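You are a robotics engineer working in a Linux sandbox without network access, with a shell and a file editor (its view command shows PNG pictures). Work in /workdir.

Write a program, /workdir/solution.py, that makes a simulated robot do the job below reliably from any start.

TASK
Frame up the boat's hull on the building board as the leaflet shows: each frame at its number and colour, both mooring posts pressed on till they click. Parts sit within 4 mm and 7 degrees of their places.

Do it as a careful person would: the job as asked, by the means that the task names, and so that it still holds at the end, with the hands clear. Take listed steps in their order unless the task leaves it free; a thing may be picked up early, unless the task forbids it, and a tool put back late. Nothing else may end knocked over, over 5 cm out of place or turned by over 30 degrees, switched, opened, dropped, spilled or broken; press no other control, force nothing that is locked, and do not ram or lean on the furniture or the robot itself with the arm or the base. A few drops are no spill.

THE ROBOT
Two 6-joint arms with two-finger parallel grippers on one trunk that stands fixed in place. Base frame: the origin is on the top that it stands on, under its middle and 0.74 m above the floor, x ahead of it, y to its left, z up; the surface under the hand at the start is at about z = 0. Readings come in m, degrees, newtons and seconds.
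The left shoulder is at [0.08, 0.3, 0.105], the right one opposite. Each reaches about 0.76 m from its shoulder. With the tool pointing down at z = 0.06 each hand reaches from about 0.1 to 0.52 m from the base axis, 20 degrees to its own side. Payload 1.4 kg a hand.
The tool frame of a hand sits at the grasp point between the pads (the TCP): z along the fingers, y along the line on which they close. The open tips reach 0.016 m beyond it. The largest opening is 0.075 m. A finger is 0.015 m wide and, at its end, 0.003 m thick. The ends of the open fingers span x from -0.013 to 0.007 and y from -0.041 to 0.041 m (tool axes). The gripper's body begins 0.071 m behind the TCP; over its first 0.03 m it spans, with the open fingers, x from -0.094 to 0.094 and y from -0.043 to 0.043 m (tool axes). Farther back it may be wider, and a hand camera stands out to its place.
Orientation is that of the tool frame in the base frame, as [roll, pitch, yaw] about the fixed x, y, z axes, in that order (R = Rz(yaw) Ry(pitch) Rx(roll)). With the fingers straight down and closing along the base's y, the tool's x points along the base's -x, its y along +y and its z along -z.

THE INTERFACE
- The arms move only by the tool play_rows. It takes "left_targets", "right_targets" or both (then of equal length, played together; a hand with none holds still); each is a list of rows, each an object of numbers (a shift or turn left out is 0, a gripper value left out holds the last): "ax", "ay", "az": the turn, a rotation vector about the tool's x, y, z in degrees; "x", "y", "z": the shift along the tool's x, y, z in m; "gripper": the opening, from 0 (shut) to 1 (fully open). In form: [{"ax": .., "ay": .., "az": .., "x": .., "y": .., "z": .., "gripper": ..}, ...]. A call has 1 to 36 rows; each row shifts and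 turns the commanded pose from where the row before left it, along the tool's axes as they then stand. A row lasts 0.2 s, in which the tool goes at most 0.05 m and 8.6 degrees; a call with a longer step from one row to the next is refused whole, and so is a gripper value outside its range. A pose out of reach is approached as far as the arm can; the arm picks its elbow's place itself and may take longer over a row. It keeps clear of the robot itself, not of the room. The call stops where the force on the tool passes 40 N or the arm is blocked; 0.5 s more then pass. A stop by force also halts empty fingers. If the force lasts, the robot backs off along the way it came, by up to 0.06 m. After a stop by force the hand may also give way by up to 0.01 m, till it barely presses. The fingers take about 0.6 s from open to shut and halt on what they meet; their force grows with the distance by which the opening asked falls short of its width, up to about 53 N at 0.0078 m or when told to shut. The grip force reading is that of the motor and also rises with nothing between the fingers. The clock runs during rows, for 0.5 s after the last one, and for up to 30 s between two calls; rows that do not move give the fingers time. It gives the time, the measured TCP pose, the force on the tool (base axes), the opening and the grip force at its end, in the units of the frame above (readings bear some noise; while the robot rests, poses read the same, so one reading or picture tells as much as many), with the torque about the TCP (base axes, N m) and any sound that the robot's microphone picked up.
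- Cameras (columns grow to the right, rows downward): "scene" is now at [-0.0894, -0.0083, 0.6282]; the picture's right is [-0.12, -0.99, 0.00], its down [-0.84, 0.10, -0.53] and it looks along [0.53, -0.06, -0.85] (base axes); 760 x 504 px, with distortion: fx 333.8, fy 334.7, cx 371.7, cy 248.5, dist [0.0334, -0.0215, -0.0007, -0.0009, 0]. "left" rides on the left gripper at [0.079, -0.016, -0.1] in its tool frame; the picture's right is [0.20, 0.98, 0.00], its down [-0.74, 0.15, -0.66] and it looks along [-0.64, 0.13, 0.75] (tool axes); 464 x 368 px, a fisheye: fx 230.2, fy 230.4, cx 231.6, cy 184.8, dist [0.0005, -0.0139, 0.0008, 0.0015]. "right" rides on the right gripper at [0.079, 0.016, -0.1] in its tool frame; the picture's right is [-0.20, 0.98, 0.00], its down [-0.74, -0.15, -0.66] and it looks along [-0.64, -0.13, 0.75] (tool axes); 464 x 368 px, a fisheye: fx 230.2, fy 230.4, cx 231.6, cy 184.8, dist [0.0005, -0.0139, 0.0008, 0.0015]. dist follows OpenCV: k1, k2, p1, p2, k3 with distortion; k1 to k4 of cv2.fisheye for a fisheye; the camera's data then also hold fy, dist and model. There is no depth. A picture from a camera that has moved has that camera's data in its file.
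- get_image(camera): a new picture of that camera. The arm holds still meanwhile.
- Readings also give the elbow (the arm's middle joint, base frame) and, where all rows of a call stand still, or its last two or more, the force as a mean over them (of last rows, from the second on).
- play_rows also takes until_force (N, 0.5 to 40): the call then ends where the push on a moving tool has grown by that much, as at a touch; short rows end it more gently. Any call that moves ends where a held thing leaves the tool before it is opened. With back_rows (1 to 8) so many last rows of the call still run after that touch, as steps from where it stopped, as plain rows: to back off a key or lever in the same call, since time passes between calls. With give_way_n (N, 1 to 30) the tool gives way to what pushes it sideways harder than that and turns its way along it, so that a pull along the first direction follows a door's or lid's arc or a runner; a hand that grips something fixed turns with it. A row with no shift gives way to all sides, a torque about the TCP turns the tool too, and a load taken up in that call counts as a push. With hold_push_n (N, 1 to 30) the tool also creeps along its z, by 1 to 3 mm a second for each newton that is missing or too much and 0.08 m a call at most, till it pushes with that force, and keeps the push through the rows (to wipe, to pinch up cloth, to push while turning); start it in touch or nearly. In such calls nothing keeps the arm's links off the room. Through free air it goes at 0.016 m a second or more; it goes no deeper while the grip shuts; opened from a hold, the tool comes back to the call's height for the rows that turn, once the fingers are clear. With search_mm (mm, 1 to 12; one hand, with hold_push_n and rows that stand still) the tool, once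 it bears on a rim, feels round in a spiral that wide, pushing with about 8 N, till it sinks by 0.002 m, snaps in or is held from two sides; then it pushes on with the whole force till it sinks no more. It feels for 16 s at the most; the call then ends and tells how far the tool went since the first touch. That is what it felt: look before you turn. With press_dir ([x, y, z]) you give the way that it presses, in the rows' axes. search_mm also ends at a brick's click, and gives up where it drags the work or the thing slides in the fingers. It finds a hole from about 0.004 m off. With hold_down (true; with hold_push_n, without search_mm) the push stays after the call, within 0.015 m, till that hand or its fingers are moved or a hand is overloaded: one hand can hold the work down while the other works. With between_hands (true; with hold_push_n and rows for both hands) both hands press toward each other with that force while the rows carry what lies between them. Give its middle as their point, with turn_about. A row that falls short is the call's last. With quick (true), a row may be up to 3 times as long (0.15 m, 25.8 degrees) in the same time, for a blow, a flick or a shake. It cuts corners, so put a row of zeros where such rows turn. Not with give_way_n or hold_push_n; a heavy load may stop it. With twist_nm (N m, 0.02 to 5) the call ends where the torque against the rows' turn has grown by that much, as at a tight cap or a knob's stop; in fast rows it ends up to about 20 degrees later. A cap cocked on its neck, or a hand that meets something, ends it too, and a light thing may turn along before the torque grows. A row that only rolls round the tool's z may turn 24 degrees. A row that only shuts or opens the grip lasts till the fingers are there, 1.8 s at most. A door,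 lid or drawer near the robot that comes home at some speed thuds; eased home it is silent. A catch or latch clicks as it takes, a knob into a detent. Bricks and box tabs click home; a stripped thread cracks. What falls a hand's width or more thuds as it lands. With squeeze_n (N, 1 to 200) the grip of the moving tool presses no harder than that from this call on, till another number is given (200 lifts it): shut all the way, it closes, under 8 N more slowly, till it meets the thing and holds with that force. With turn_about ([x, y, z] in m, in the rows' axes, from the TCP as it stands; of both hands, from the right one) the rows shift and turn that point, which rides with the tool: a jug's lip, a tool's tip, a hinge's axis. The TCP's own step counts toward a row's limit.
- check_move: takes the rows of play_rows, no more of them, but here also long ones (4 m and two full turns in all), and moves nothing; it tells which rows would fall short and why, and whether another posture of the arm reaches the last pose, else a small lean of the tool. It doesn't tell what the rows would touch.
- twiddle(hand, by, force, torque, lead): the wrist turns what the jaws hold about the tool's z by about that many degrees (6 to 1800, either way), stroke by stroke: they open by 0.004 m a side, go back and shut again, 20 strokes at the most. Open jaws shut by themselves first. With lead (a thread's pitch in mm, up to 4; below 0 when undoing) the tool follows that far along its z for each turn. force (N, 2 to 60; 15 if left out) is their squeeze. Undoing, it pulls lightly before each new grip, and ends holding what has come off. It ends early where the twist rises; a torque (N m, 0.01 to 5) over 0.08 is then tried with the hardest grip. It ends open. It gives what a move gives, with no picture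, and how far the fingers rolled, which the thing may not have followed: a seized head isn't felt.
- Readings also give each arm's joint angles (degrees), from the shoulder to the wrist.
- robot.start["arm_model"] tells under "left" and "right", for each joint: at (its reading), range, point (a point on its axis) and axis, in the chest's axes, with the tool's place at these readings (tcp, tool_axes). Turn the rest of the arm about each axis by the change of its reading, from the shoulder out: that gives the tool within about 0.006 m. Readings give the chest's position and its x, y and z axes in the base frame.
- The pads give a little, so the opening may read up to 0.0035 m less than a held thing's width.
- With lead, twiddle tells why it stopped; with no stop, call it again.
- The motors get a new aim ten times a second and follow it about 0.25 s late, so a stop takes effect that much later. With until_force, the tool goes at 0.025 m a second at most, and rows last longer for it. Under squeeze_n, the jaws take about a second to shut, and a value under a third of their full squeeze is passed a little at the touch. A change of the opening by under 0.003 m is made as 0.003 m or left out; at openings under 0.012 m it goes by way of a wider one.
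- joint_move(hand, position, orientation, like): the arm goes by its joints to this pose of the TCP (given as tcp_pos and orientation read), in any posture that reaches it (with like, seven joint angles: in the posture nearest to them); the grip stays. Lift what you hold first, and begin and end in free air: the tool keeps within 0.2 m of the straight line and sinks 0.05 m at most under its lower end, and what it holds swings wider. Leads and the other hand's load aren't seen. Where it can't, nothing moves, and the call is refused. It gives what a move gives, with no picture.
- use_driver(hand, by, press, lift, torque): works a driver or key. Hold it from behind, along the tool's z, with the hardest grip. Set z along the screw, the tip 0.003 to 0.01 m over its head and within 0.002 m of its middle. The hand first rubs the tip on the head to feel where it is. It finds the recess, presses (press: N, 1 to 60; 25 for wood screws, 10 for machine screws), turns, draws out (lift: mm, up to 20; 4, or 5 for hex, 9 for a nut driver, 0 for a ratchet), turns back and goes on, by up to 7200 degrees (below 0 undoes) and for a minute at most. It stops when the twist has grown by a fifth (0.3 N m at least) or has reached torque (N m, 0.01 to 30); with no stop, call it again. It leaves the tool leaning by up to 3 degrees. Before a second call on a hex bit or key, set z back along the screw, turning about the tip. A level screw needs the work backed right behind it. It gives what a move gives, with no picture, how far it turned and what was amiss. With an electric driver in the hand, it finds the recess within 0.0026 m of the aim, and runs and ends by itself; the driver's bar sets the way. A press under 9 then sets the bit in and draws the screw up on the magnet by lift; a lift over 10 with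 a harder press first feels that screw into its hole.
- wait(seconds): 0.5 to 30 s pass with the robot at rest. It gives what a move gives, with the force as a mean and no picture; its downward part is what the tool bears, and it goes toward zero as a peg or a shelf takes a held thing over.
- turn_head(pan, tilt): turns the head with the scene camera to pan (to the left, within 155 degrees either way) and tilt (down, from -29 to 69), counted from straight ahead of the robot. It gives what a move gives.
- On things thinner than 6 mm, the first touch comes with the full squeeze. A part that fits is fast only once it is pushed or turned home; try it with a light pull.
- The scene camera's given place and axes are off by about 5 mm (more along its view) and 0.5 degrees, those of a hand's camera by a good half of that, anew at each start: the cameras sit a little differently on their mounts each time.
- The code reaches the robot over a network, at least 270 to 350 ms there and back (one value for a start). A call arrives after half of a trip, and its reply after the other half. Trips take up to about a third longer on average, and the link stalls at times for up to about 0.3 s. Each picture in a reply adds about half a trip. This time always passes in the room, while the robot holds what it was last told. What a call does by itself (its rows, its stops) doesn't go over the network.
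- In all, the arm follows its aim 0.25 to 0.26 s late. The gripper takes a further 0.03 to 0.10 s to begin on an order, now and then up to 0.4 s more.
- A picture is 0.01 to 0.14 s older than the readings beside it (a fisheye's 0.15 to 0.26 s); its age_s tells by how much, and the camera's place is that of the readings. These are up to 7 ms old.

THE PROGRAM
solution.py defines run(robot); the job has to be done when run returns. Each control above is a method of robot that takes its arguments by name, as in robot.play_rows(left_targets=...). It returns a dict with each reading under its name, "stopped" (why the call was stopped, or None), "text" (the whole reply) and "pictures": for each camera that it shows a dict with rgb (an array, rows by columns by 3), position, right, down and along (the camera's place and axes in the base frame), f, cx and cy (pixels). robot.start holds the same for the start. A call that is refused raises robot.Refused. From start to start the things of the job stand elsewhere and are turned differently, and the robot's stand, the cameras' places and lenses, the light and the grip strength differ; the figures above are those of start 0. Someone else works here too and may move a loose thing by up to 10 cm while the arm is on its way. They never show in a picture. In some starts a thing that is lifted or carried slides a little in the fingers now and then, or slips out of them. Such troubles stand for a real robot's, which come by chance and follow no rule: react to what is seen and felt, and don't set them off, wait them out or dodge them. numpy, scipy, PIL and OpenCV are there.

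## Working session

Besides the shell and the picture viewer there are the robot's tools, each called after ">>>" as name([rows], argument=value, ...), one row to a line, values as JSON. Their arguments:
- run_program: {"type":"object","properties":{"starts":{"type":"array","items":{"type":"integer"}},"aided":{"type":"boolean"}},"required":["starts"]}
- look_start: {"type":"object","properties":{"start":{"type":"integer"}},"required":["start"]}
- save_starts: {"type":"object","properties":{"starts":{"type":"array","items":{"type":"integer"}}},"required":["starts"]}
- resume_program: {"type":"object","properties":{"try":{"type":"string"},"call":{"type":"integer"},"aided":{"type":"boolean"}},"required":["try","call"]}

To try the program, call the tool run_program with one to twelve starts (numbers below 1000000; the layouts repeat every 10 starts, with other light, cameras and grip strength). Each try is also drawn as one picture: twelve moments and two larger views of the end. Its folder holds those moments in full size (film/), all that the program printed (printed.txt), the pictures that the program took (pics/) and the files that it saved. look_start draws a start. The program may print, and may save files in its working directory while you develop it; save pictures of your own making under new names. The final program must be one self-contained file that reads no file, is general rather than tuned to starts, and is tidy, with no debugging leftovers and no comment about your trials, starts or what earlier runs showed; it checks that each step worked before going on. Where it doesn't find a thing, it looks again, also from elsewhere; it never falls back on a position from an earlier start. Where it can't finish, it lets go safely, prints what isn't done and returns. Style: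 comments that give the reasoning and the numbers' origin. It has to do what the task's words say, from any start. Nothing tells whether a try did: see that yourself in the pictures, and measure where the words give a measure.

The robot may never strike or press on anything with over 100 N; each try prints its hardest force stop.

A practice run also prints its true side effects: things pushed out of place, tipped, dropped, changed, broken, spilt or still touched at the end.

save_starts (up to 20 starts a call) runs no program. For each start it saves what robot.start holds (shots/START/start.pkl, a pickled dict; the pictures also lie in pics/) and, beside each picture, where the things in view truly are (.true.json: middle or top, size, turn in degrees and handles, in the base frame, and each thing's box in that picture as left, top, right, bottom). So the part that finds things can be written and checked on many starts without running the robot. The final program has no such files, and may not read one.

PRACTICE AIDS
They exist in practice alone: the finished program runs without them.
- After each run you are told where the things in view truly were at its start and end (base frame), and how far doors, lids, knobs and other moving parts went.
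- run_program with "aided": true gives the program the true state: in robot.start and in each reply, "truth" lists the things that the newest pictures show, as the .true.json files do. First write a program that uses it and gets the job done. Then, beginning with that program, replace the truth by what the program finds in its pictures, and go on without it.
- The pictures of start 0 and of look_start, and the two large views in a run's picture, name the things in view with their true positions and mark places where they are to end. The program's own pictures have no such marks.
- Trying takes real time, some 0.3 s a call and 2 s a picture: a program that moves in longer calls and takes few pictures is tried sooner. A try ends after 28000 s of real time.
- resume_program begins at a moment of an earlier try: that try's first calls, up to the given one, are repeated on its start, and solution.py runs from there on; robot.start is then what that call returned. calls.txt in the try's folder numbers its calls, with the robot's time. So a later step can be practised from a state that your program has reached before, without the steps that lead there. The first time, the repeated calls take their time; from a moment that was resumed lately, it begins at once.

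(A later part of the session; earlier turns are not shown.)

```bash
cd /workdir && cat src/a_base.py src/b_shape.py src/c_vision.py
```

```text
import itertools

import cv2
import numpy as np
from scipy.linalg import block_diag
from scipy.optimize import linear_sum_assignment
from scipy.spatial.transform import Rotation

# ---------------------------------------------------------------- poses
# Lengths are in mm and angles in degrees, except at the robot's interface.
# A pose is a 4 x 4 matrix; a "step" is (x, y, z, turn about x, y, z).

DEG = np.pi / 180
UP = np.array([0.0, 0.0, 1.0])


def turn(vector):
    """Rotation matrix of a rotation vector."""
    return cv2.Rodrigues(np.asarray(vector, float) * DEG)[0]


def turn_of(matrix):
    """Rotation vector of a rotation matrix."""
    return Rotation.from_matrix(matrix[:3, :3]).as_rotvec(degrees=True)


def pose(x=0.0, y=0.0, z=0.0, ax=0.0, ay=0.0, az=0.0):
    result = np.eye(4)
    result[:3, :3] = turn([ax, ay, az])
    result[:3, 3] = x, y, z
    return result


def step_of(matrix):
    return np.concatenate([matrix[:3, 3], turn_of(matrix)])


def inv(matrix):
    result = np.eye(4)
    result[:3, :3] = matrix[:3, :3].T
    result[:3, 3] = -matrix[:3, :3].T @ matrix[:3, 3]
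    return result


def apply(matrix, points):
    return np.asarray(points, float) @ matrix[:3, :3].T + matrix[:3, 3]


def shifted(matrix, offset):
    """The same pose, moved along the outer frame's axes."""
    result = matrix.copy()
    result[:3, 3] += offset
    return result


def yaw_of(matrix):
    return np.arctan2(matrix[1, 0], matrix[0, 0]) / DEG


def unit(vectors):
    return vectors / (np.linalg.norm(vectors, axis=-1, keepdims=True) + 1e-12)


def norm(vector):
    return float(np.linalg.norm(vector))


# ---------------------------------------------------------------- shapes

# Typical colours in the pictures, with white made neutral.  Only their ratios are used.
PAINTS = dict(table=(82, 98, 76), white=(215, 215, 215), wood=(125, 93, 55), deck=(204, 187, 142),
              cedar=(125, 70, 44), char=(88, 50, 29), ply=(140, 113, 68), brass=(115, 88, 26), hand=(35, 32, 32), lead=(65, 60, 57),
              copper=(105, 55, 24), navy=(29, 52, 108), red=(165, 28, 26), yellow=(205, 180, 35),
              green=(50, 120, 42), blue=(35, 75, 160), pink=(210, 135, 160), orange=(205, 108, 28),
              purple=(98, 40, 132), black=(30, 27, 28))
PAINT_INDEX = {name: index for index, name in enumerate(PAINTS)}
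TABLE = PAINT_INDEX["table"]
PAINT_LOG = np.log(np.array(list(PAINTS.values())) + 10.0)


def slab(start, way, low, high):
    """Distances at which rays enter and leave a box."""
    one, other = (low - start) / way, (high - start) / way
    return np.minimum(one, other).max(1), np.maximum(one, other).min(1)


def box_distance(points, low, high):
    return np.linalg.norm(np.maximum(low - points, points - high).clip(0), axis=-1)


class Solid:
    """An outline drawn out from `low` to `high` along one axis (0, 1, 2 for x, y, z).

    `rim` is the paint of its walls, where they differ, as the charred edges of plywood do."""

    def __init__(self, outline, axis, low, high, paint, rim=None):
        self.outline, self.axis = np.array(outline, float), axis
        self.paint, self.rim = PAINT_INDEX[paint], PAINT_INDEX[rim or paint]
        self.plane = [k for k in range(3) if k != axis]
        self.sides = np.roll(self.outline, -1, 0) - self.outline
        self.low, self.high = self.lift(self.outline.min(0), low), self.lift(self.outline.max(0), high)
        self.is_box = len(self.outline) == 4 and not self.sides.prod(1).any()

    def lift(self, flat, level):
        return np.insert(np.asarray(flat, float), self.axis, level, -1)

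    def hit(self, start, way):
        near, far = slab(start, way, self.low, self.high)
        result = np.where((near < far) & (near > 0), near, np.inf)
        some = np.nonzero(np.isfinite(result))[0]
        if self.is_box or not len(some):
            return result
        flat, corner = way[some][:, self.plane], self.outline - start[self.plane]
        cross = flat[:, :1] * self.sides[:, 1] - flat[:, 1:] * self.sides[:, 0] + 1e-15
        at = (corner[:, 0] * self.sides[:, 1] - corner[:, 1] * self.sides[:, 0]) / cross
        part = (corner[:, 0] * flat[:, 1:] - corner[:, 1] * flat[:, :1]) / cross
        ahead = (part >= 0) & (part < 1) & (at > near[some, None] - 1e-6)
        wall = np.where(ahead & (at < far[some, None]), at, np.inf).min(1)
        result[some] = np.where(ahead.sum(1) % 2 == 1, near[some], wall)
        return result

    def paint_at(self, points):
        inward = np.minimum(points - self.low, self.high - points)[:, self.axis]
        return np.where(inward > 1e-3, self.rim, self.paint)

    def distance(self, points):
        flat, level = points[:, self.plane], points[:, self.axis]
        beyond = np.maximum(self.low[self.axis] - level, level - self.high[self.axis])
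        offset = flat[:, None] - self.outline
        share = ((offset * self.sides).sum(-1) / (self.sides ** 2).sum(-1)).clip(0, 1)
        aside = np.linalg.norm(offset - share[..., None] * self.sides, axis=-1).min(1)
        level_with = (offset[..., 1] >= 0) != (offset[..., 1] >= self.sides[:, 1])
        ahead = (offset[..., 1] * self.sides[:, 0] - offset[..., 0] * self.sides[:, 1]) * self.sides[:, 1] > 0
        aside[(level_with & ahead).sum(1) % 2 == 1] *= -1
        return np.hypot(aside.clip(0), beyond.clip(0)) + np.maximum(aside, beyond).clip(None, 0)

    def edges(self):
        """Each edge's ends, the normals of its two faces, and whether it is a real corner."""
        area = (self.outline[:, 0] * self.sides[:, 1] - self.outline[:, 1] * self.sides[:, 0]).sum()
        walls = self.lift(unit(self.sides[:, ::-1] * [1, -1]) * np.sign(area), 0)
        lid, low, high = np.eye(3)[self.axis], self.low[self.axis], self.high[self.axis]
        for k, (corner, side) in enumerate(zip(self.outline, self.sides)):
            yield self.lift(corner, low), self.lift(corner + side, low), (walls[k], -lid), True
            yield self.lift(corner, high), self.lift(corner + side, high), (walls[k], lid), True
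            yield self.lift(corner, low), self.lift(corner, high), (walls[k], walls[k - 1]), walls[k] @ walls[k - 1] < 0.8


class Shape:
    """Solids, with points every millimetre or so along their edges."""

    def __init__(self, solids):
        self.solids = solids
        self.low = np.min([solid.low for solid in solids], 0)
        self.high = np.max([solid.high for solid in solids], 0)
        self.corners = np.stack(np.meshgrid(*zip(self.low, self.high)), -1).reshape(8, 3)
        rows = []
        for index, solid in enumerate(solids):
            for one, other, faces, sharp in solid.edges():
                length = norm(other - one)
                count = int(length / 1.2)
                rows += [(one + (other - one) * (k + 0.5) / count, (other - one) / length, length / count,
                          faces, sharp, index) for k in range(count)]
        self.points, self.along, self.pitch, self.faces, self.sharp, self.solid = map(np.array, zip(*rows))

    def bounds(self, start, way):
        return slab(start, way, self.low, self.high)

    def distance(self, points, limits):
        """Distance of each point from the shape, where that is under its limit."""
        result = limits.copy()
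        near = np.nonzero(box_distance(points, self.low, self.high) <= limits.clip(0))[0]
        for solid in self.solids if len(near) else []:
            some = near[box_distance(points[near], solid.low, solid.high) <= result[near].clip(0)]
            result[some] = np.minimum(result[some], solid.distance(points[some]))
        return result


def box(xs, ys, zs, paint):
    (x0, x1), (y0, y1) = sorted(xs), sorted(ys)
    return Solid([(x0, y0), (x1, y0), (x1, y1), (x0, y1)], 2, min(zs), max(zs), paint)


def rod(x, radius, low, high, paint):
    angles = np.arange(16) * np.pi / 8
    return Solid(np.stack([x + radius * np.cos(angles), radius * np.sin(angles)], 1), 2, low, high, paint)


def mirrored(half, axis):
    """A whole outline from its half, mirrored in the given coordinate."""
    flip = np.array([-1, 1] if axis == 0 else [1, -1])
    return list(half) + [tuple(flip * point) for point in np.array(half, float)[::-1] if point[axis]]


# ---------------------------------------------------------------- seeing
# Every thing is a small 3D model.  Its pose is found by laying the model's edges
# on the picture's edges, which is good to a fraction of a pixel.

class Node:
    """A frame whose pose (in its parent, or the room) is known only roughly."""

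    def __init__(self, local, doubt=None, parent=None, shape=None):
        self.parent, self.shape = parent, shape
        self.expect(local, doubt)

    def expect(self, local, doubt=None):
        """`doubt` is a covariance, or the six standard deviations of a step."""
        self.local, self.prior = local.copy(), local.copy()
        if doubt is not None:
            self.doubt = np.diag(np.square(doubt)) if np.ndim(doubt) == 1 else doubt

    def surprise(self):
        step = step_of(inv(self.prior) @ self.local)
        return step @ np.linalg.solve(self.doubt, step)

    def world(self):
        return self.local if self.parent is None else self.parent.world() @ self.local

    def chain(self):
        return [self] + ([] if self.parent is None else self.parent.chain())


class View:
    """A picture with its lens, taken from the frame `node` (x right, y down, z along)."""

    def __init__(self, picture, node):
        self.node = node
        self.rgb = np.asarray(picture["rgb"], np.float32)
        self.focal = np.array([picture["f"], picture.get("fy", picture["f"])], float)
        self.centre = np.array([picture["cx"], picture["cy"]], float)
        self.dist = np.array(picture.get("dist", np.zeros(5)), float)
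        self.fisheye = picture.get("model") == "fisheye"
        self.smooth = cv2.GaussianBlur(self.rgb, (0, 0), 0.6)
        self.size = np.array(self.rgb.shape[1::-1])

    def lens(self, points):
        """Pixels of points given in the camera's frame."""
        k = self.dist
        if self.fisheye:
            radius = np.hypot(points[..., 0], points[..., 1]) + 1e-9
            angle = np.arctan2(radius, points[..., 2])
            s = np.minimum(angle, 1.6) ** 2
            scale = angle * (1 + s * (k[0] + s * (k[1] + s * (k[2] + s * k[3])))) / radius
            return points[..., :2] * scale[..., None] * self.focal + self.centre
        depth = np.maximum(points[..., 2], 1e-3)
        x, y = points[..., 0] / depth, points[..., 1] / depth
        s = np.minimum(x * x + y * y, 2.5)
        scale = 1 + s * (k[0] + s * (k[1] + s * k[4]))
        flat = np.stack([x * scale + 2 * k[2] * x * y + k[3] * (s + 2 * x * x),
                         y * scale + 2 * k[3] * x * y + k[2] * (s + 2 * y * y)], -1)
        return flat * self.focal + self.centre

    def project(self, points):
        return self.lens(apply(inv(self.node.world()), points))

    def rays(self, pixels):
        """Unit directions in the room of the given pixels (the lens undone by iteration)."""
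        wanted = (np.asarray(pixels, float) - self.centre) / self.focal
        flat = wanted.copy()
        for _ in range(5):
            radius = np.linalg.norm(flat, axis=-1, keepdims=True) + 1e-9
            angle = radius if self.fisheye else np.arctan(radius)
            local = np.concatenate([flat * np.sin(angle) / radius, np.cos(angle)], -1)
            flat += wanted - (self.lens(local) - self.centre) / self.focal
        return local @ self.node.world()[:3, :3].T

    def on_level(self, pixels, height):
        rays, eye = self.rays(pixels), self.node.world()[:3, 3]
        return eye + rays * ((height - eye[2]) / np.minimum(rays[..., 2:], -1e-3))

    def inside(self, pixels, rim=4):
        good = ((pixels > rim) & (pixels < self.size - 1 - rim)).all(-1)
        if self.fisheye:  # the image circle ends at 60 degrees
            good &= np.linalg.norm((pixels - self.centre) / self.focal, axis=-1) < 1.04 - rim / 230
        return good

    def sample(self, pixels, image=None):
        grid = pixels.astype(np.float32)
        return cv2.remap(self.smooth if image is None else image, grid[..., 0], grid[..., 1],
                         cv2.INTER_CUBIC, borderMode=cv2.BORDER_REPLICATE)


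def cast(eye, rays, bodies):
    """What each ray meets first: its distance, the paint and the solid's identity."""
    depth = np.where(rays[:, 2] < 0, (eye[2] + 0.5) / np.maximum(-rays[:, 2], 1e-6), 1e6)
    paint = np.full(len(rays), TABLE)
    owner = np.zeros(len(rays), np.int64)
    for body in bodies:
        back = inv(body.world())
        start, way = apply(back, eye), rays @ back[:3, :3].T
        way = np.where(np.abs(way) < 1e-9, 1e-9, way)
        near, far = body.shape.bounds(start, way)
        some = np.nonzero((near < far) & (far > 0) & (near < depth))[0]
        if not len(some):
            continue
        for index, solid in enumerate(body.shape.solids):
            hit = solid.hit(start, way[some])
            first = hit < depth[some]
            depth[some[first]] = hit[first]
            paint[some[first]] = solid.paint_at(start + way[some[first]] * hit[first, None])
            owner[some[first]] = id(body) + index
    return depth, paint, owner


def colour_match(one, other, paint_one, paint_other):
    """How well (0 to 1) the colours on an edge's two sides suit the paints expected there.

    Ratios of colours do not depend on the camera's cast, and hue ratios not on shade."""
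    seen = np.log(one + 10) - np.log(other + 10)
    wanted = (PAINT_LOG[paint_one] - PAINT_LOG[paint_other])[:, None]
    seen_light, wanted_light = seen.mean(-1), wanted.mean(-1)
    seen_hue, wanted_hue = seen - seen_light[..., None], wanted - wanted_light[..., None]
    size = np.linalg.norm(wanted_hue, axis=-1)
    shade = np.abs(seen_light - wanted_light)  # shaded faces also look warmer
    hue_error = np.linalg.norm(seen_hue - wanted_hue, axis=-1) / (0.12 + 0.5 * size + 0.15 * shade)
    light_error = shade / np.where(size > 0, 0.65 + 0.1 * np.abs(wanted_light), 1.0)
    return np.exp(-0.5 * (hue_error ** 2 + light_error ** 2))


class Edges:
    """The model edges that one view should show, and the picture's edges near each."""

    def __init__(self, view, targets, bodies, reach, spacing=3.0):
        self.view, self.targets = view, targets
        eye = view.node.world()[:3, 3]
        columns = [self.outline(index, body, eye, spacing) for index, body in enumerate(targets)]
        which, local, place, pixel, normal, owner, outer = map(np.concatenate, zip(*columns))
        distance = np.linalg.norm(place - eye, axis=1)
        keep = np.nonzero(cast(eye, unit(place - eye), bodies)[0] > distance - 0.2)[0]
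        beside = [cast(eye, view.rays(pixel[keep] + side * 1.8 * normal[keep]), bodies) for side in (1, -1)]
        own = [hit[2] == owner[keep] for hit in beside]
        # An edge counts where its solid shows beside it and nothing nearer crowds it.
        crowded = [~mine & (hit[0] < distance[keep] - 12) for mine, hit in zip(own, beside)]
        good = np.where(outer[keep], own[0] != own[1], own[0] & own[1]) & ~crowded[0] & ~crowded[1]
        keep = keep[good]
        self.which, self.local = which[keep], local[keep]
        self.pixel, self.normal = pixel[keep], normal[keep]
        self.paints = [hit[1][good] for hit in beside]
        self.search(reach)

    def outline(self, index, body, eye, spacing):
        shape, frame, view = body.shape, body.world(), self.view
        sight = apply(inv(frame), eye) - shape.points
        front = (shape.faces * sight[:, None]).sum(-1) > 0
        outer = front[:, 0] != front[:, 1]
        some = np.nonzero(outer | (front[:, 0] & shape.sharp))[0]
        place = apply(frame, shape.points[some])
        pixel = view.project(place)
        along = view.project(apply(frame, shape.points[some] + shape.along[some] * 0.1)) - pixel
        # Thin the points out to about one for every few pixels of edge.
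        covered = np.cumsum(np.minimum(np.linalg.norm(along, axis=1) * 10 * shape.pitch[some] / spacing, 1))
        good = view.inside(pixel) & (np.diff(np.floor(covered), prepend=0) > 0)
        some, along = some[good], unit(along[good])
        probe = place[good] + shape.faces[some].sum(1) @ frame[:3, :3].T * 0.03
        return (np.full(len(some), index), shape.points[some], probe, pixel[good],
                along[:, ::-1] * [1, -1], id(body) + shape.solid[some], outer[some])

    def search(self, reach):
        """Rate every edge that the picture has within `reach` pixels across each model edge."""
        self.offsets = np.arange(-reach - 2, reach + 2.01, 0.5)
        self.place = self.quality = np.zeros((len(self.pixel), 1))
        if not len(self.pixel) or not reach:
            return
        line = self.pixel[:, None] + self.offsets[:, None] * self.normal[:, None]
        along = self.normal[:, None, ::-1] * [1, -1]
        colour = np.maximum(sum(self.view.sample(line + k * along) for k in (-1, 0, 1)) / 3, 0)
        slope = np.linalg.norm(colour[:, 2:] - colour[:, :-2], axis=-1)
        before, middle, after = slope[:, 2:-4], slope[:, 3:-3], slope[:, 4:-2]
        peak = (middle >= before) & (middle > after) & self.view.inside(line[:, 4:-4], 3)
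        fine = 0.25 * (after - before) / np.maximum(2 * middle - before - after, 1e-6)
        match = colour_match(colour[:, 8:], colour[:, :-8], *self.paints)
        contrast = middle / (np.linalg.norm(colour[:, 4:-4], axis=-1) * 0.05 + 3)
        quality = peak * match * contrast ** 2 / (1 + contrast ** 2)
        quality[self.paints[0] == self.paints[1]] *= 0.6  # grain and shade look like such edges
        best = np.argsort(-quality, axis=1)[:, :2 + int(reach) // 2]
        self.place = np.take_along_axis(self.offsets[4:-4] + np.clip(fine, -0.3, 0.3), best, 1)
        self.quality = np.take_along_axis(quality, best, 1)

    def linearise(self, free):
        """How far each model edge has moved across itself, and its slope by each free step."""
        place = np.zeros_like(self.local)
        for index, body in enumerate(self.targets):
            place[self.which == index] = apply(body.world(), self.local[self.which == index])
        pixel = self.view.project(place)
        slope = np.stack([((self.view.project(place + 0.01 * axis) - pixel) * self.normal).sum(1) * 100
                          for axis in np.eye(3)], 1)
        jacobian = np.zeros((len(place), 6 * len(free)))
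        for k, node in enumerate(free):
            sign = np.array([node in body.chain() for body in self.targets], float)
            sign = sign[self.which] - (node in self.view.node.chain())
            frame = node.world()
            twist = np.cross(place - frame[:3, 3], slope) * DEG
            jacobian[:, 6 * k:6 * k + 6] = np.hstack([slope @ frame[:3, :3], twist @ frame[:3, :3]]) * sign[:, None]
        return ((pixel - self.pixel) * self.normal).sum(1), jacobian

    def agreement(self, moved, width):
        return self.quality * np.exp(-0.5 * ((self.place - moved[..., None]) / width) ** 2)


EDGE_NOISE = 1.2  # px; more than a single point's scatter, since neighbours err alike


def settle(sets, free, widths):
    """Gauss-Newton steps with each point drawn to the edges near it; returns the information."""
    stiffness = block_diag(*[np.linalg.inv(node.doubt) for node in free])
    for width in widths:
        information = stiffness.copy()
        pull = -stiffness @ np.concatenate([step_of(inv(node.prior) @ node.local) for node in free])
        for edges in sets:
            moved, jacobian = edges.linearise(free)
            share = edges.agreement(moved, width)
            share *= edges.quality.clip(0, 0.5) * 2 / (share.sum(1, keepdims=True) + 0.08)
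            scaled = jacobian / max(EDGE_NOISE, width) ** 2
            information += scaled.T @ (jacobian * share.sum(1)[:, None])
            pull += scaled.T @ (share * (edges.place - moved[:, None])).sum(1)
        for node, step in zip(free, np.linalg.solve(information, pull).reshape(-1, 6)):
            node.local = node.local @ pose(*step)
    return information


def merit(sets, free, width=1.0):
    """The edges' agreement with the picture, less the price of leaving the expected poses."""
    total = sum(edges.agreement(edges.linearise([])[0], width).max(1).sum() for edges in sets)
    return total - sum(node.surprise() for node in free)


def fit(views, targets, bodies, free, reach=None, tries=3):
    """Move the `free` nodes till the `targets` lie on the pictures; `bodies` may hide them."""
    root = block_diag(*[np.linalg.cholesky(node.doubt) for node in free])
    if reach is None:  # as far as the doubts let most of the edges stray
        strays = np.vstack([Edges(view, targets, bodies, 0, 8.0).linearise(free)[1] @ root for view in views])
        reach = int(np.clip(2.5 * np.percentile([0, *np.linalg.norm(strays, axis=1)], 85), 5, 32))
    sets = [Edges(view, targets, bodies, reach, 4.0) for view in views]
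    # Draw poses from the doubts and start from the best, lest a wrong edge catch the model.
    draws = np.random.default_rng(0).normal(size=(1500, len(root))) * np.linspace(0, 1.5, 1500)[:, None]
    score = -0.5 * (draws ** 2).sum(1)
    draws = draws @ root.T
    for edges in sets:
        table = np.stack([edges.agreement(np.full(len(edges.pixel), at), 1 + reach / 8).max(1)
                          for at in edges.offsets], 1)
        column = (edges.linearise(free)[1] @ draws.T - edges.offsets[0]) * 2 + 0.5
        score += np.take_along_axis(table, column.astype(int).clip(0, table.shape[1] - 1), 1).sum(0)
    start, results = [node.local for node in free], []
    for index in [0, *np.argsort(-score)[:tries]]:
        for node, local, step in zip(free, start, draws[index].reshape(-1, 6)):
            node.local = local @ pose(*step)
        settle(sets, free, [1 + reach / 5, 1 + reach / 8, 2, 1.5, 1.2])
        results.append((merit(sets, free), [node.local for node in free]))
    for node, local in zip(free, max(results, key=lambda result: result[0])[1]):
        node.local = local
    if reach > 15:  # after so long a way, other edges are in sight
        return fit(views, targets, bodies, free, 10, tries)
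    for near, widths in ((5, [2, 1.5, 1.2]), (3, [1.2, 0.9, 0.8, 0.8])):
        sets = [Edges(view, targets, bodies, near) for view in views]
        information = settle(sets, free, widths)
    return Fit(sets, free, information)


class Fit:
    """The outcome of a fit: how well each target is borne out, and how sure each pose is."""

    def __init__(self, sets, free, information):
        self.sets, self.free = sets, free
        self.covariance = np.linalg.inv(information)
        self.which = np.concatenate([edges.which for edges in sets])
        self.agreed = np.concatenate([edges.agreement(edges.linearise([])[0], 1.0).max(1) for edges in sets])
        self.telling = np.concatenate([edges.paints[0] != edges.paints[1] for edges in sets])

    def support(self, *bodies):
        """Share of the bodies' edges between two paints that the picture shows, and their number."""
        mine = np.isin(self.which, [self.sets[0].targets.index(body) for body in bodies]) & self.telling
        return float((self.agreed[mine] > 0.15).sum() / max(mine.sum(), 1)), int(mine.sum())

    def spread(self, node):
        k = 6 * self.free.index(node)
        return self.covariance[k:k + 6, k:k + 6]
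```

```bash
cd /workdir && cat src/d_parts.py src/e_kin.py src/f_find.py
```

```text
# ---------------------------------------------------------------- the kit
# All sizes were measured by fitting these outlines to close pictures of the parts.
# In the boat's frame x points to the bow, y away from the robot and z up.

COLOURS = ["red", "yellow", "green", "blue", "pink", "orange", "purple", "black"]  # frames 1 to 8
LEVELS = (2, 8, 17, 29, 44, 60)  # heights at which the frames have these half-widths:
SECTIONS = [(19.8, 26.2, 31.2, 36.1, 38.5, 39), (26.4, 34.4, 40.1, 44.2, 46.6, 47), (33.1, 41.6, 47.2, 50.8, 52.6, 53),
            (37.0, 45.8, 51.6, 55.1, 56.7, 57), (33.6, 42.8, 48.9, 52.7, 54.6, 55), (27.6, 36.0, 42.0, 46.6, 49.5, 50),
            (21.1, 26.4, 32.7, 37.6, 41.7, 43), (15.2, 19.0, 22.7, 27.3, 31.1, 33)]
STATIONS = np.arange(-140.0, 141.0, 40.0)
BOARD_TOP, KEEL_TOP, SHEER, PEG_X, NOTCH_Y = 16.0, 40.0, 66.0, 168.0, 24.0
RACK_PITCH = 46.0


def board_shape():
    solids = [box((-220, 220), (-60, 60), (0, BOARD_TOP), "white"),
              box((-203.7, -190.7), (-15, 15), (BOARD_TOP, 58), "wood"),
              box((181, 195.6), (-15, 15), (BOARD_TOP, 25), "red")]
    for x, colour in zip(STATIONS, COLOURS):
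        solids += [box((x - 8, x + 8), (-40.8, -28.7), (15, BOARD_TOP + 0.1), colour),
                   box((x - 8, x + 8), (-60.1, -59), (2.5, 13.5), colour)]
    return Shape(solids + [box(xs, (side * 3.7, side * 16.8), (BOARD_TOP, 38), "wood")
                           for xs in ((-176, -156), (148, 168)) for side in (1, -1)])


def keel_shape():
    def tab(x):
        return [(x - 9, SHEER), (x - 9, 70), (x + 9, 70), (x + 9, SHEER)]

    outline = [(-190, 0), (-190, SHEER), *tab(-PEG_X), (-152, SHEER), (-152, KEEL_TOP)]
    for x in STATIONS:
        outline += [(x - 3.5, KEEL_TOP), (x - 2.3, 38), (x - 2.3, 20), (x + 2.3, 20), (x + 2.3, 38), (x + 3.5, KEEL_TOP)]
    outline += [(152, KEEL_TOP), (152, SHEER), *tab(PEG_X), (207, SHEER), (203, 48.5), (194.2, 28), (180, 10), (180, 0)]
    return Shape([Solid(outline, 1, -3, 3, "ply", "char")] + [rod(x, 2.75, 70, 81, "wood") for x in (-PEG_X, PEG_X)])


def stand_shape():
    solids = [box((-130, 130), (-90, 19.5), (0, 8), "wood")]
    for end in (1, -1):
        solids.append(box((end * 115, end * 127.6), (-89.9, -23), (8, 18), "wood"))
        solids += [box((end * 112, end * 127.6), (side * 3.7, side * 13.4), (8, 21.6), "wood") for side in (1, -1)]
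    return Shape(solids)


def frame_shape(index):
    """A frame lies across the boat, so its outline is in y and z."""
    half = [(3.3, 14), (3.3, 0), (SECTIONS[index][0] / 2, 0), *zip(SECTIONS[index], LEVELS)]
    if 0 < index < 7:
        half += [(NOTCH_Y + 4.9, 60), (NOTCH_Y + 4.9, 50), (NOTCH_Y - 4.9, 50), (NOTCH_Y - 4.9, 60)]
    return Shape([Solid(mirrored(half, 0), 0, -2, 2, "ply", "char"), box((-2.1, 2.1), (-11, 11), (47, 60.1), COLOURS[index])])


def rack_shape():
    """The origin is under the first slot; the others follow along x."""
    rails = [box((k * RACK_PITCH + side * 2.5, k * RACK_PITCH + side * 8.3), (-30, 30), (10, 20.5), "wood")
             for k in range(4) for side in (1, -1)]
    return Shape([box((-16, 154), (-45, 45), (0, 10), "wood")] + rails)


def bed_shape(paint):
    height = 24 if paint == "lead" else 26
    solids = [Solid(mirrored([(3.5, 10), (3.5, 0), (18, 0), (18, height)], 0), 0, -16.5, 16.5, paint)]
    if paint == "copper":
        solids += [box((-16.5, 16.5), (side * 11.3, side * 18), (height, 32), paint) for side in (1, -1)]
    if paint == "navy":
        solids += [box((side * 12, side * 16.5), (-18, 18), (height, 31), paint) for side in (1, -1)]
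    return Shape(solids)


def deck_shape(end):
    """The foredeck (end 1) or afterdeck (-1), with the origin under its slot."""
    half = ([(-72.5, 45), (-42, 39), (-15, 30.5), (12, 19.7), (30, 10.6), (43, 1.6)] if end > 0 else
            [(72.5, 49), (30, 41.3), (6, 36.3), (-12, 29), (-22, 19.7), (-26, 10.4)])
    return Shape([Solid(mirrored(half, 1), 2, 0, 4, "deck", "char"),
                  box((-end * 31, -end * 58.6), (-13, 13), (4, 16), "cedar"),
                  box((-9.2, 9.2), (-3.3, 3.3), (3.5, 4.05), "lead")])


def stringer_shape():
    return Shape([box((-137, 137), (-4, 4), (0, 10), "cedar")])


def post_shape():
    return Shape([rod(0, 7.4, 0, 13, "brass"), rod(0, 5.5, 13, 18, "brass"), rod(0, 8.4, 18.5, 21, "brass")])


# ---------------------------------------------------------------- the arms' geometry
# Link sizes are from robot.start["arm_model"].  The joints are pan, shoulder, elbow
# (0 when straight), wrist pitch, wrist side and roll.  All of this works on stacks of poses.

UPPER_ARM, FOREARM, WRIST = 264.0, 252.24, 74.0
SHOULDER, GRASP_POINT = np.array([20.0, 0.0, 105.0]), np.array([44.0, 0.0, 166.3])
JOINT_LOW = np.array([-148, -88, 10, -74, -88, -118.0])
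JOINT_HIGH = np.array([148, 118, 161, 101.7, 88, 118.0])
DOWN = pose(ay=180)


def spin(axis, angles):
    angles = np.asarray(angles, float) * DEG
    i, j = (axis + 1) % 3, (axis + 2) % 3
    result = np.tile(np.eye(4), angles.shape + (1, 1))
    result[..., i, i] = result[..., j, j] = np.cos(angles)
    result[..., j, i], result[..., i, j] = np.sin(angles), -np.sin(angles)
    return result


def pointing(heading, pitch):
    """The tool's turn with the camera opposite `heading`, and the fingers `pitch` ahead of down."""
    return spin(2, heading) @ spin(1, -np.asarray(pitch, float)) @ DOWN


def links(joints):
    """Frames of the shoulder, elbow, wrist, wrist's side joint and tool, seen from the arm's foot."""
    q = np.moveaxis(np.asarray(joints, float), -1, 0)
    shoulder = spin(2, q[0]) @ pose(*SHOULDER) @ spin(1, q[1])
    elbow = shoulder @ pose(z=UPPER_ARM) @ spin(1, q[2])
    wrist = elbow @ pose(z=FOREARM) @ spin(1, q[3])
    side = wrist @ pose(z=WRIST) @ DOWN @ spin(0, q[4])
    return shoulder, elbow, wrist, side, side @ spin(2, q[5]) @ DOWN @ pose(*GRASP_POINT)


def solve(tools):
    """Joints for tool poses seen from the arm's foot; the elbow is straight where they are too far."""
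    centre = tools[..., :3, 3] - tools[..., :3, :3] @ GRASP_POINT
    pan = np.arctan2(centre[..., 1], centre[..., 0]) / DEG
    rest = spin(2, -pan) @ tools @ DOWN
    lean = np.arctan2(rest[..., 0, 2], rest[..., 2, 2]) + np.pi
    out = np.hypot(centre[..., 0], centre[..., 1]) - SHOULDER[0] - WRIST * np.sin(lean)
    up = centre[..., 2] - SHOULDER[2] - WRIST * np.cos(lean)
    elbow = np.arccos(np.clip((out ** 2 + up ** 2 - UPPER_ARM ** 2 - FOREARM ** 2) / (2 * UPPER_ARM * FOREARM), -1, 1))
    shoulder = np.arctan2(out, up) - np.arctan2(FOREARM * np.sin(elbow), UPPER_ARM + FOREARM * np.cos(elbow))
    return np.stack([pan * DEG, shoulder, elbow, lean - shoulder - elbow, np.arcsin(np.clip(-rest[..., 1, 2], -1, 1)),
                     np.arctan2(rest[..., 1, 0], rest[..., 1, 1])], -1) / DEG


def leeway(joints):
    """Degrees to the nearest joint limit."""
    return np.minimum(joints - JOINT_LOW, JOINT_HIGH - joints).min(-1)


# ---------------------------------------------------------------- finding things
# With no idea where a thing is, its coloured silhouette is tried, at every turn,
# on each patch of its colour.  The edge fit then gives the exact place.

def hue_of(logs):
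    return logs[..., [0, 2]] - logs[..., 1:2]


class Search:
    """A picture's colours, balanced on the green table, and the things already known in it."""

    def __init__(self, view):
        self.view, self.eye = view, view.node.world()[:3, 3]
        self.pixels = np.stack(np.meshgrid(*map(np.arange, view.size)), -1)
        self.rays = view.rays(self.pixels)
        logs = np.log(view.smooth + 10)
        table, some = PAINT_LOG[TABLE], logs[self.rays[..., 2] < -0.5][::5]
        for width in (0.12, 0.08, 0.05, 0.05):  # the commonest hue near green is the table's
            weight = np.exp(-0.5 * (((hue_of(some) - hue_of(table)) / width) ** 2).sum(-1))
            table = weight @ some / weight.sum()
        self.logs = logs - (table - PAINT_LOG[TABLE]).astype(np.float32)
        self.maps = np.stack([self.likeness(self.logs, paint) for paint in range(len(PAINTS))])
        self.maps[:, ~view.inside(self.pixels, 1)] = 0
        self.known, self.taken = [], np.zeros(view.size[::-1], bool)

    @staticmethod
    def likeness(logs, paint):
        """0 to 1.  Shade darkens a face by up to two thirds and takes some of its colour."""
        wanted = hue_of(PAINT_LOG[paint])
        hue = np.linalg.norm(hue_of(logs) - wanted, axis=-1) / (0.1 + 0.17 * norm(wanted))
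        light = logs.mean(-1) - PAINT_LOG[paint].mean()
        light /= np.where(light > 0, 0.5, 0.45 if paint == PAINT_INDEX["white"] else 0.8)
        return (1 / (1 + 0.25 * (hue ** 2 + light ** 2) ** 2)).astype(np.float32)

    def claim(self, bodies):
        self.known += bodies
        self.taken |= (cast(self.eye, self.rays.reshape(-1, 3), bodies)[2] > 0).reshape(self.taken.shape)

    def slide(self, root, bodies, reach):
        """The best score of the silhouette as it slides over the table, and the pose for it."""
        corners = self.view.project(np.vstack([apply(body.world(), body.shape.corners) for body in bodies]))
        low, high = corners.min(0), corners.max(0)
        pitch = max(1.0, np.sqrt((high - low).prod() / 1200))
        grid = np.stack(np.meshgrid(*[np.arange(a - 3 * pitch, b + 3 * pitch, pitch) for a, b in zip(low, high)]), -1)
        rays = self.view.rays(grid.reshape(-1, 2))
        depth, paint, _ = cast(self.eye, rays, bodies)
        own = (paint != TABLE).reshape(grid.shape[:2]).astype(np.uint8)
        rim = (cv2.dilate(own, np.ones((5, 5))) > cv2.dilate(own, np.ones((2, 2)))).ravel()
        counts = np.bincount(paint)[paint]
        weight = np.where(paint != TABLE, counts ** -0.3, 0)  # small patches of another colour tell much
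        weight = 0.65 * weight / max(weight.sum(), 1e-9) + 0.35 * rim / max(rim.sum(), 1)
        used = np.nonzero(weight)[0]
        steps = np.linspace(-reach, reach, 11)
        shifts = np.stack([*np.meshgrid(steps, steps), np.zeros((11, 11))], -1).reshape(-1, 3)
        middle = apply(bodies[0].world(), bodies[0].shape.corners.mean(0))
        moved = grid.reshape(-1, 2)[used] + (self.view.project(middle + shifts) - self.view.project(middle))[:, None]
        x, y = np.moveaxis(np.rint(moved).astype(int).clip(0, self.view.size - 1), -1, 0)
        scores = np.where(self.taken[y, x], 0.45, self.maps[paint[used], y, x]) @ weight[used]
        return scores.max(), shifted(root.local, shifts[scores.argmax()])

    def patches(self, paint, size, height, count):
        """Places within the arms' reach where the paint stands out from its surroundings."""
        x, y = np.meshgrid(np.arange(-40.0, 760, 3), np.arange(-800.0, 800, 3))
        places = np.stack([x, y, np.full(x.shape, height)], -1)
        pixels = self.view.project(places)
        seen = self.view.sample(pixels, self.maps[PAINT_INDEX[paint]] * ~self.taken) * self.view.inside(pixels, 1)
        rating = cv2.GaussianBlur(seen, (0, 0), size / 12) - 0.8 * cv2.GaussianBlur(seen, (0, 0), size / 4)
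        for _ in range(count):
            best = np.unravel_index(rating.argmax(), rating.shape)
            yield places[best] * [1, 1, 0]
            rating[np.hypot(x - x[best], y - y[best]) < size * 0.7] = -1

    def locate(self, root, bodies, paint, period=360, count=5):
        """Put `root`, which carries the bodies, where they show best; returns the score (0 to 1)."""
        root.local = np.eye(4)
        corners = np.vstack([apply(body.world(), body.shape.corners) for body in bodies])
        middle, extent = (corners.min(0) + corners.max(0)) / 2, np.ptp(corners, axis=0)
        size, pitch = np.sqrt(extent[:2].prod()), np.clip(2400 / extent[:2].max(), 8, 20)
        centring, results = pose(-middle[0], -middle[1]), []

        def best_of(poses, reach):
            tried = []
            for root.local in poses:
                tried.append(self.slide(root, bodies, reach))
            return max(tried, key=lambda result: result[0])

        for place in self.patches(paint, size, middle[2], count):
            results.append(best_of([pose(*place, az=yaw) @ centring for yaw in np.arange(0, period, pitch)], size / 3))
        results = sorted(results, key=lambda result: -result[0])[:3]
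        if period == 360:  # only details tell the two ends of a long thing apart
            results.append((0, results[0][1] @ inv(centring) @ pose(az=180) @ centring))
        for k, (_, rough) in enumerate(results):
            turns = [0] if period == 1 else np.linspace(-0.6, 0.6, 5) * pitch
            _, rough = best_of([rough @ inv(centring) @ pose(az=yaw) @ centring for yaw in turns], size / 10)
            root.expect(rough, on_table(4, pitch / 3))
            shown = fit([self.view], bodies, bodies + self.known, [root], reach=6).support(*bodies)[0]
            results[k] = (self.slide(root, bodies, 1)[0] * (0.5 + 0.5 * shown), root.local)
        score, found = max(results, key=lambda result: result[0])
        root.expect(found)
        return score

    def colour_at(self, points):
        return np.median(self.view.sample(self.view.project(points)[None], self.logs)[0], 0)

    def clutter(self):
        """Masks, over the table's cells, of whatever else lies there and of the tall white cards."""
        pixels = self.view.project(CELLS)
        unknown = 1 - cv2.dilate(self.taken.astype(np.uint8), np.ones((7, 7)))
        greenish = np.linalg.norm(hue_of(self.logs) - hue_of(PAINT_LOG[TABLE]), axis=-1) < 0.17
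        low = cv2.morphologyEx(~greenish * unknown, cv2.MORPH_OPEN, np.ones((3, 3)))
        white = cv2.blur(self.maps[PAINT_INDEX["white"]] * unknown, (25, 25)) > 0.45
        tall = cv2.morphologyEx(low, cv2.MORPH_OPEN, np.ones((15, 15))) * cv2.dilate(white * low, np.ones((21, 21)))
        robot = (CELLS[..., 0] < 110) | (np.hypot(CELLS[..., 0] - 60, np.abs(CELLS[..., 1]) - 320) < 110)
        low, tall = (self.view.sample(pixels, mask.astype(np.float32)) > 0.5 for mask in (low, tall))
        return low & ~robot, tall & (CELLS[..., 0] > 300)  # nearer white is the robot's own


def on_table(shift, yaw):
    """The doubt of a thing that stands flat on something level."""
    return [shift, shift, 0.05, 0.03, 0.03, yaw]


CELL = 4.0
CELLS = np.stack([*np.meshgrid(np.arange(-100, 900, CELL), np.arange(-900, 900, CELL), indexing="ij"),
                  np.zeros((250, 450))], -1)
```

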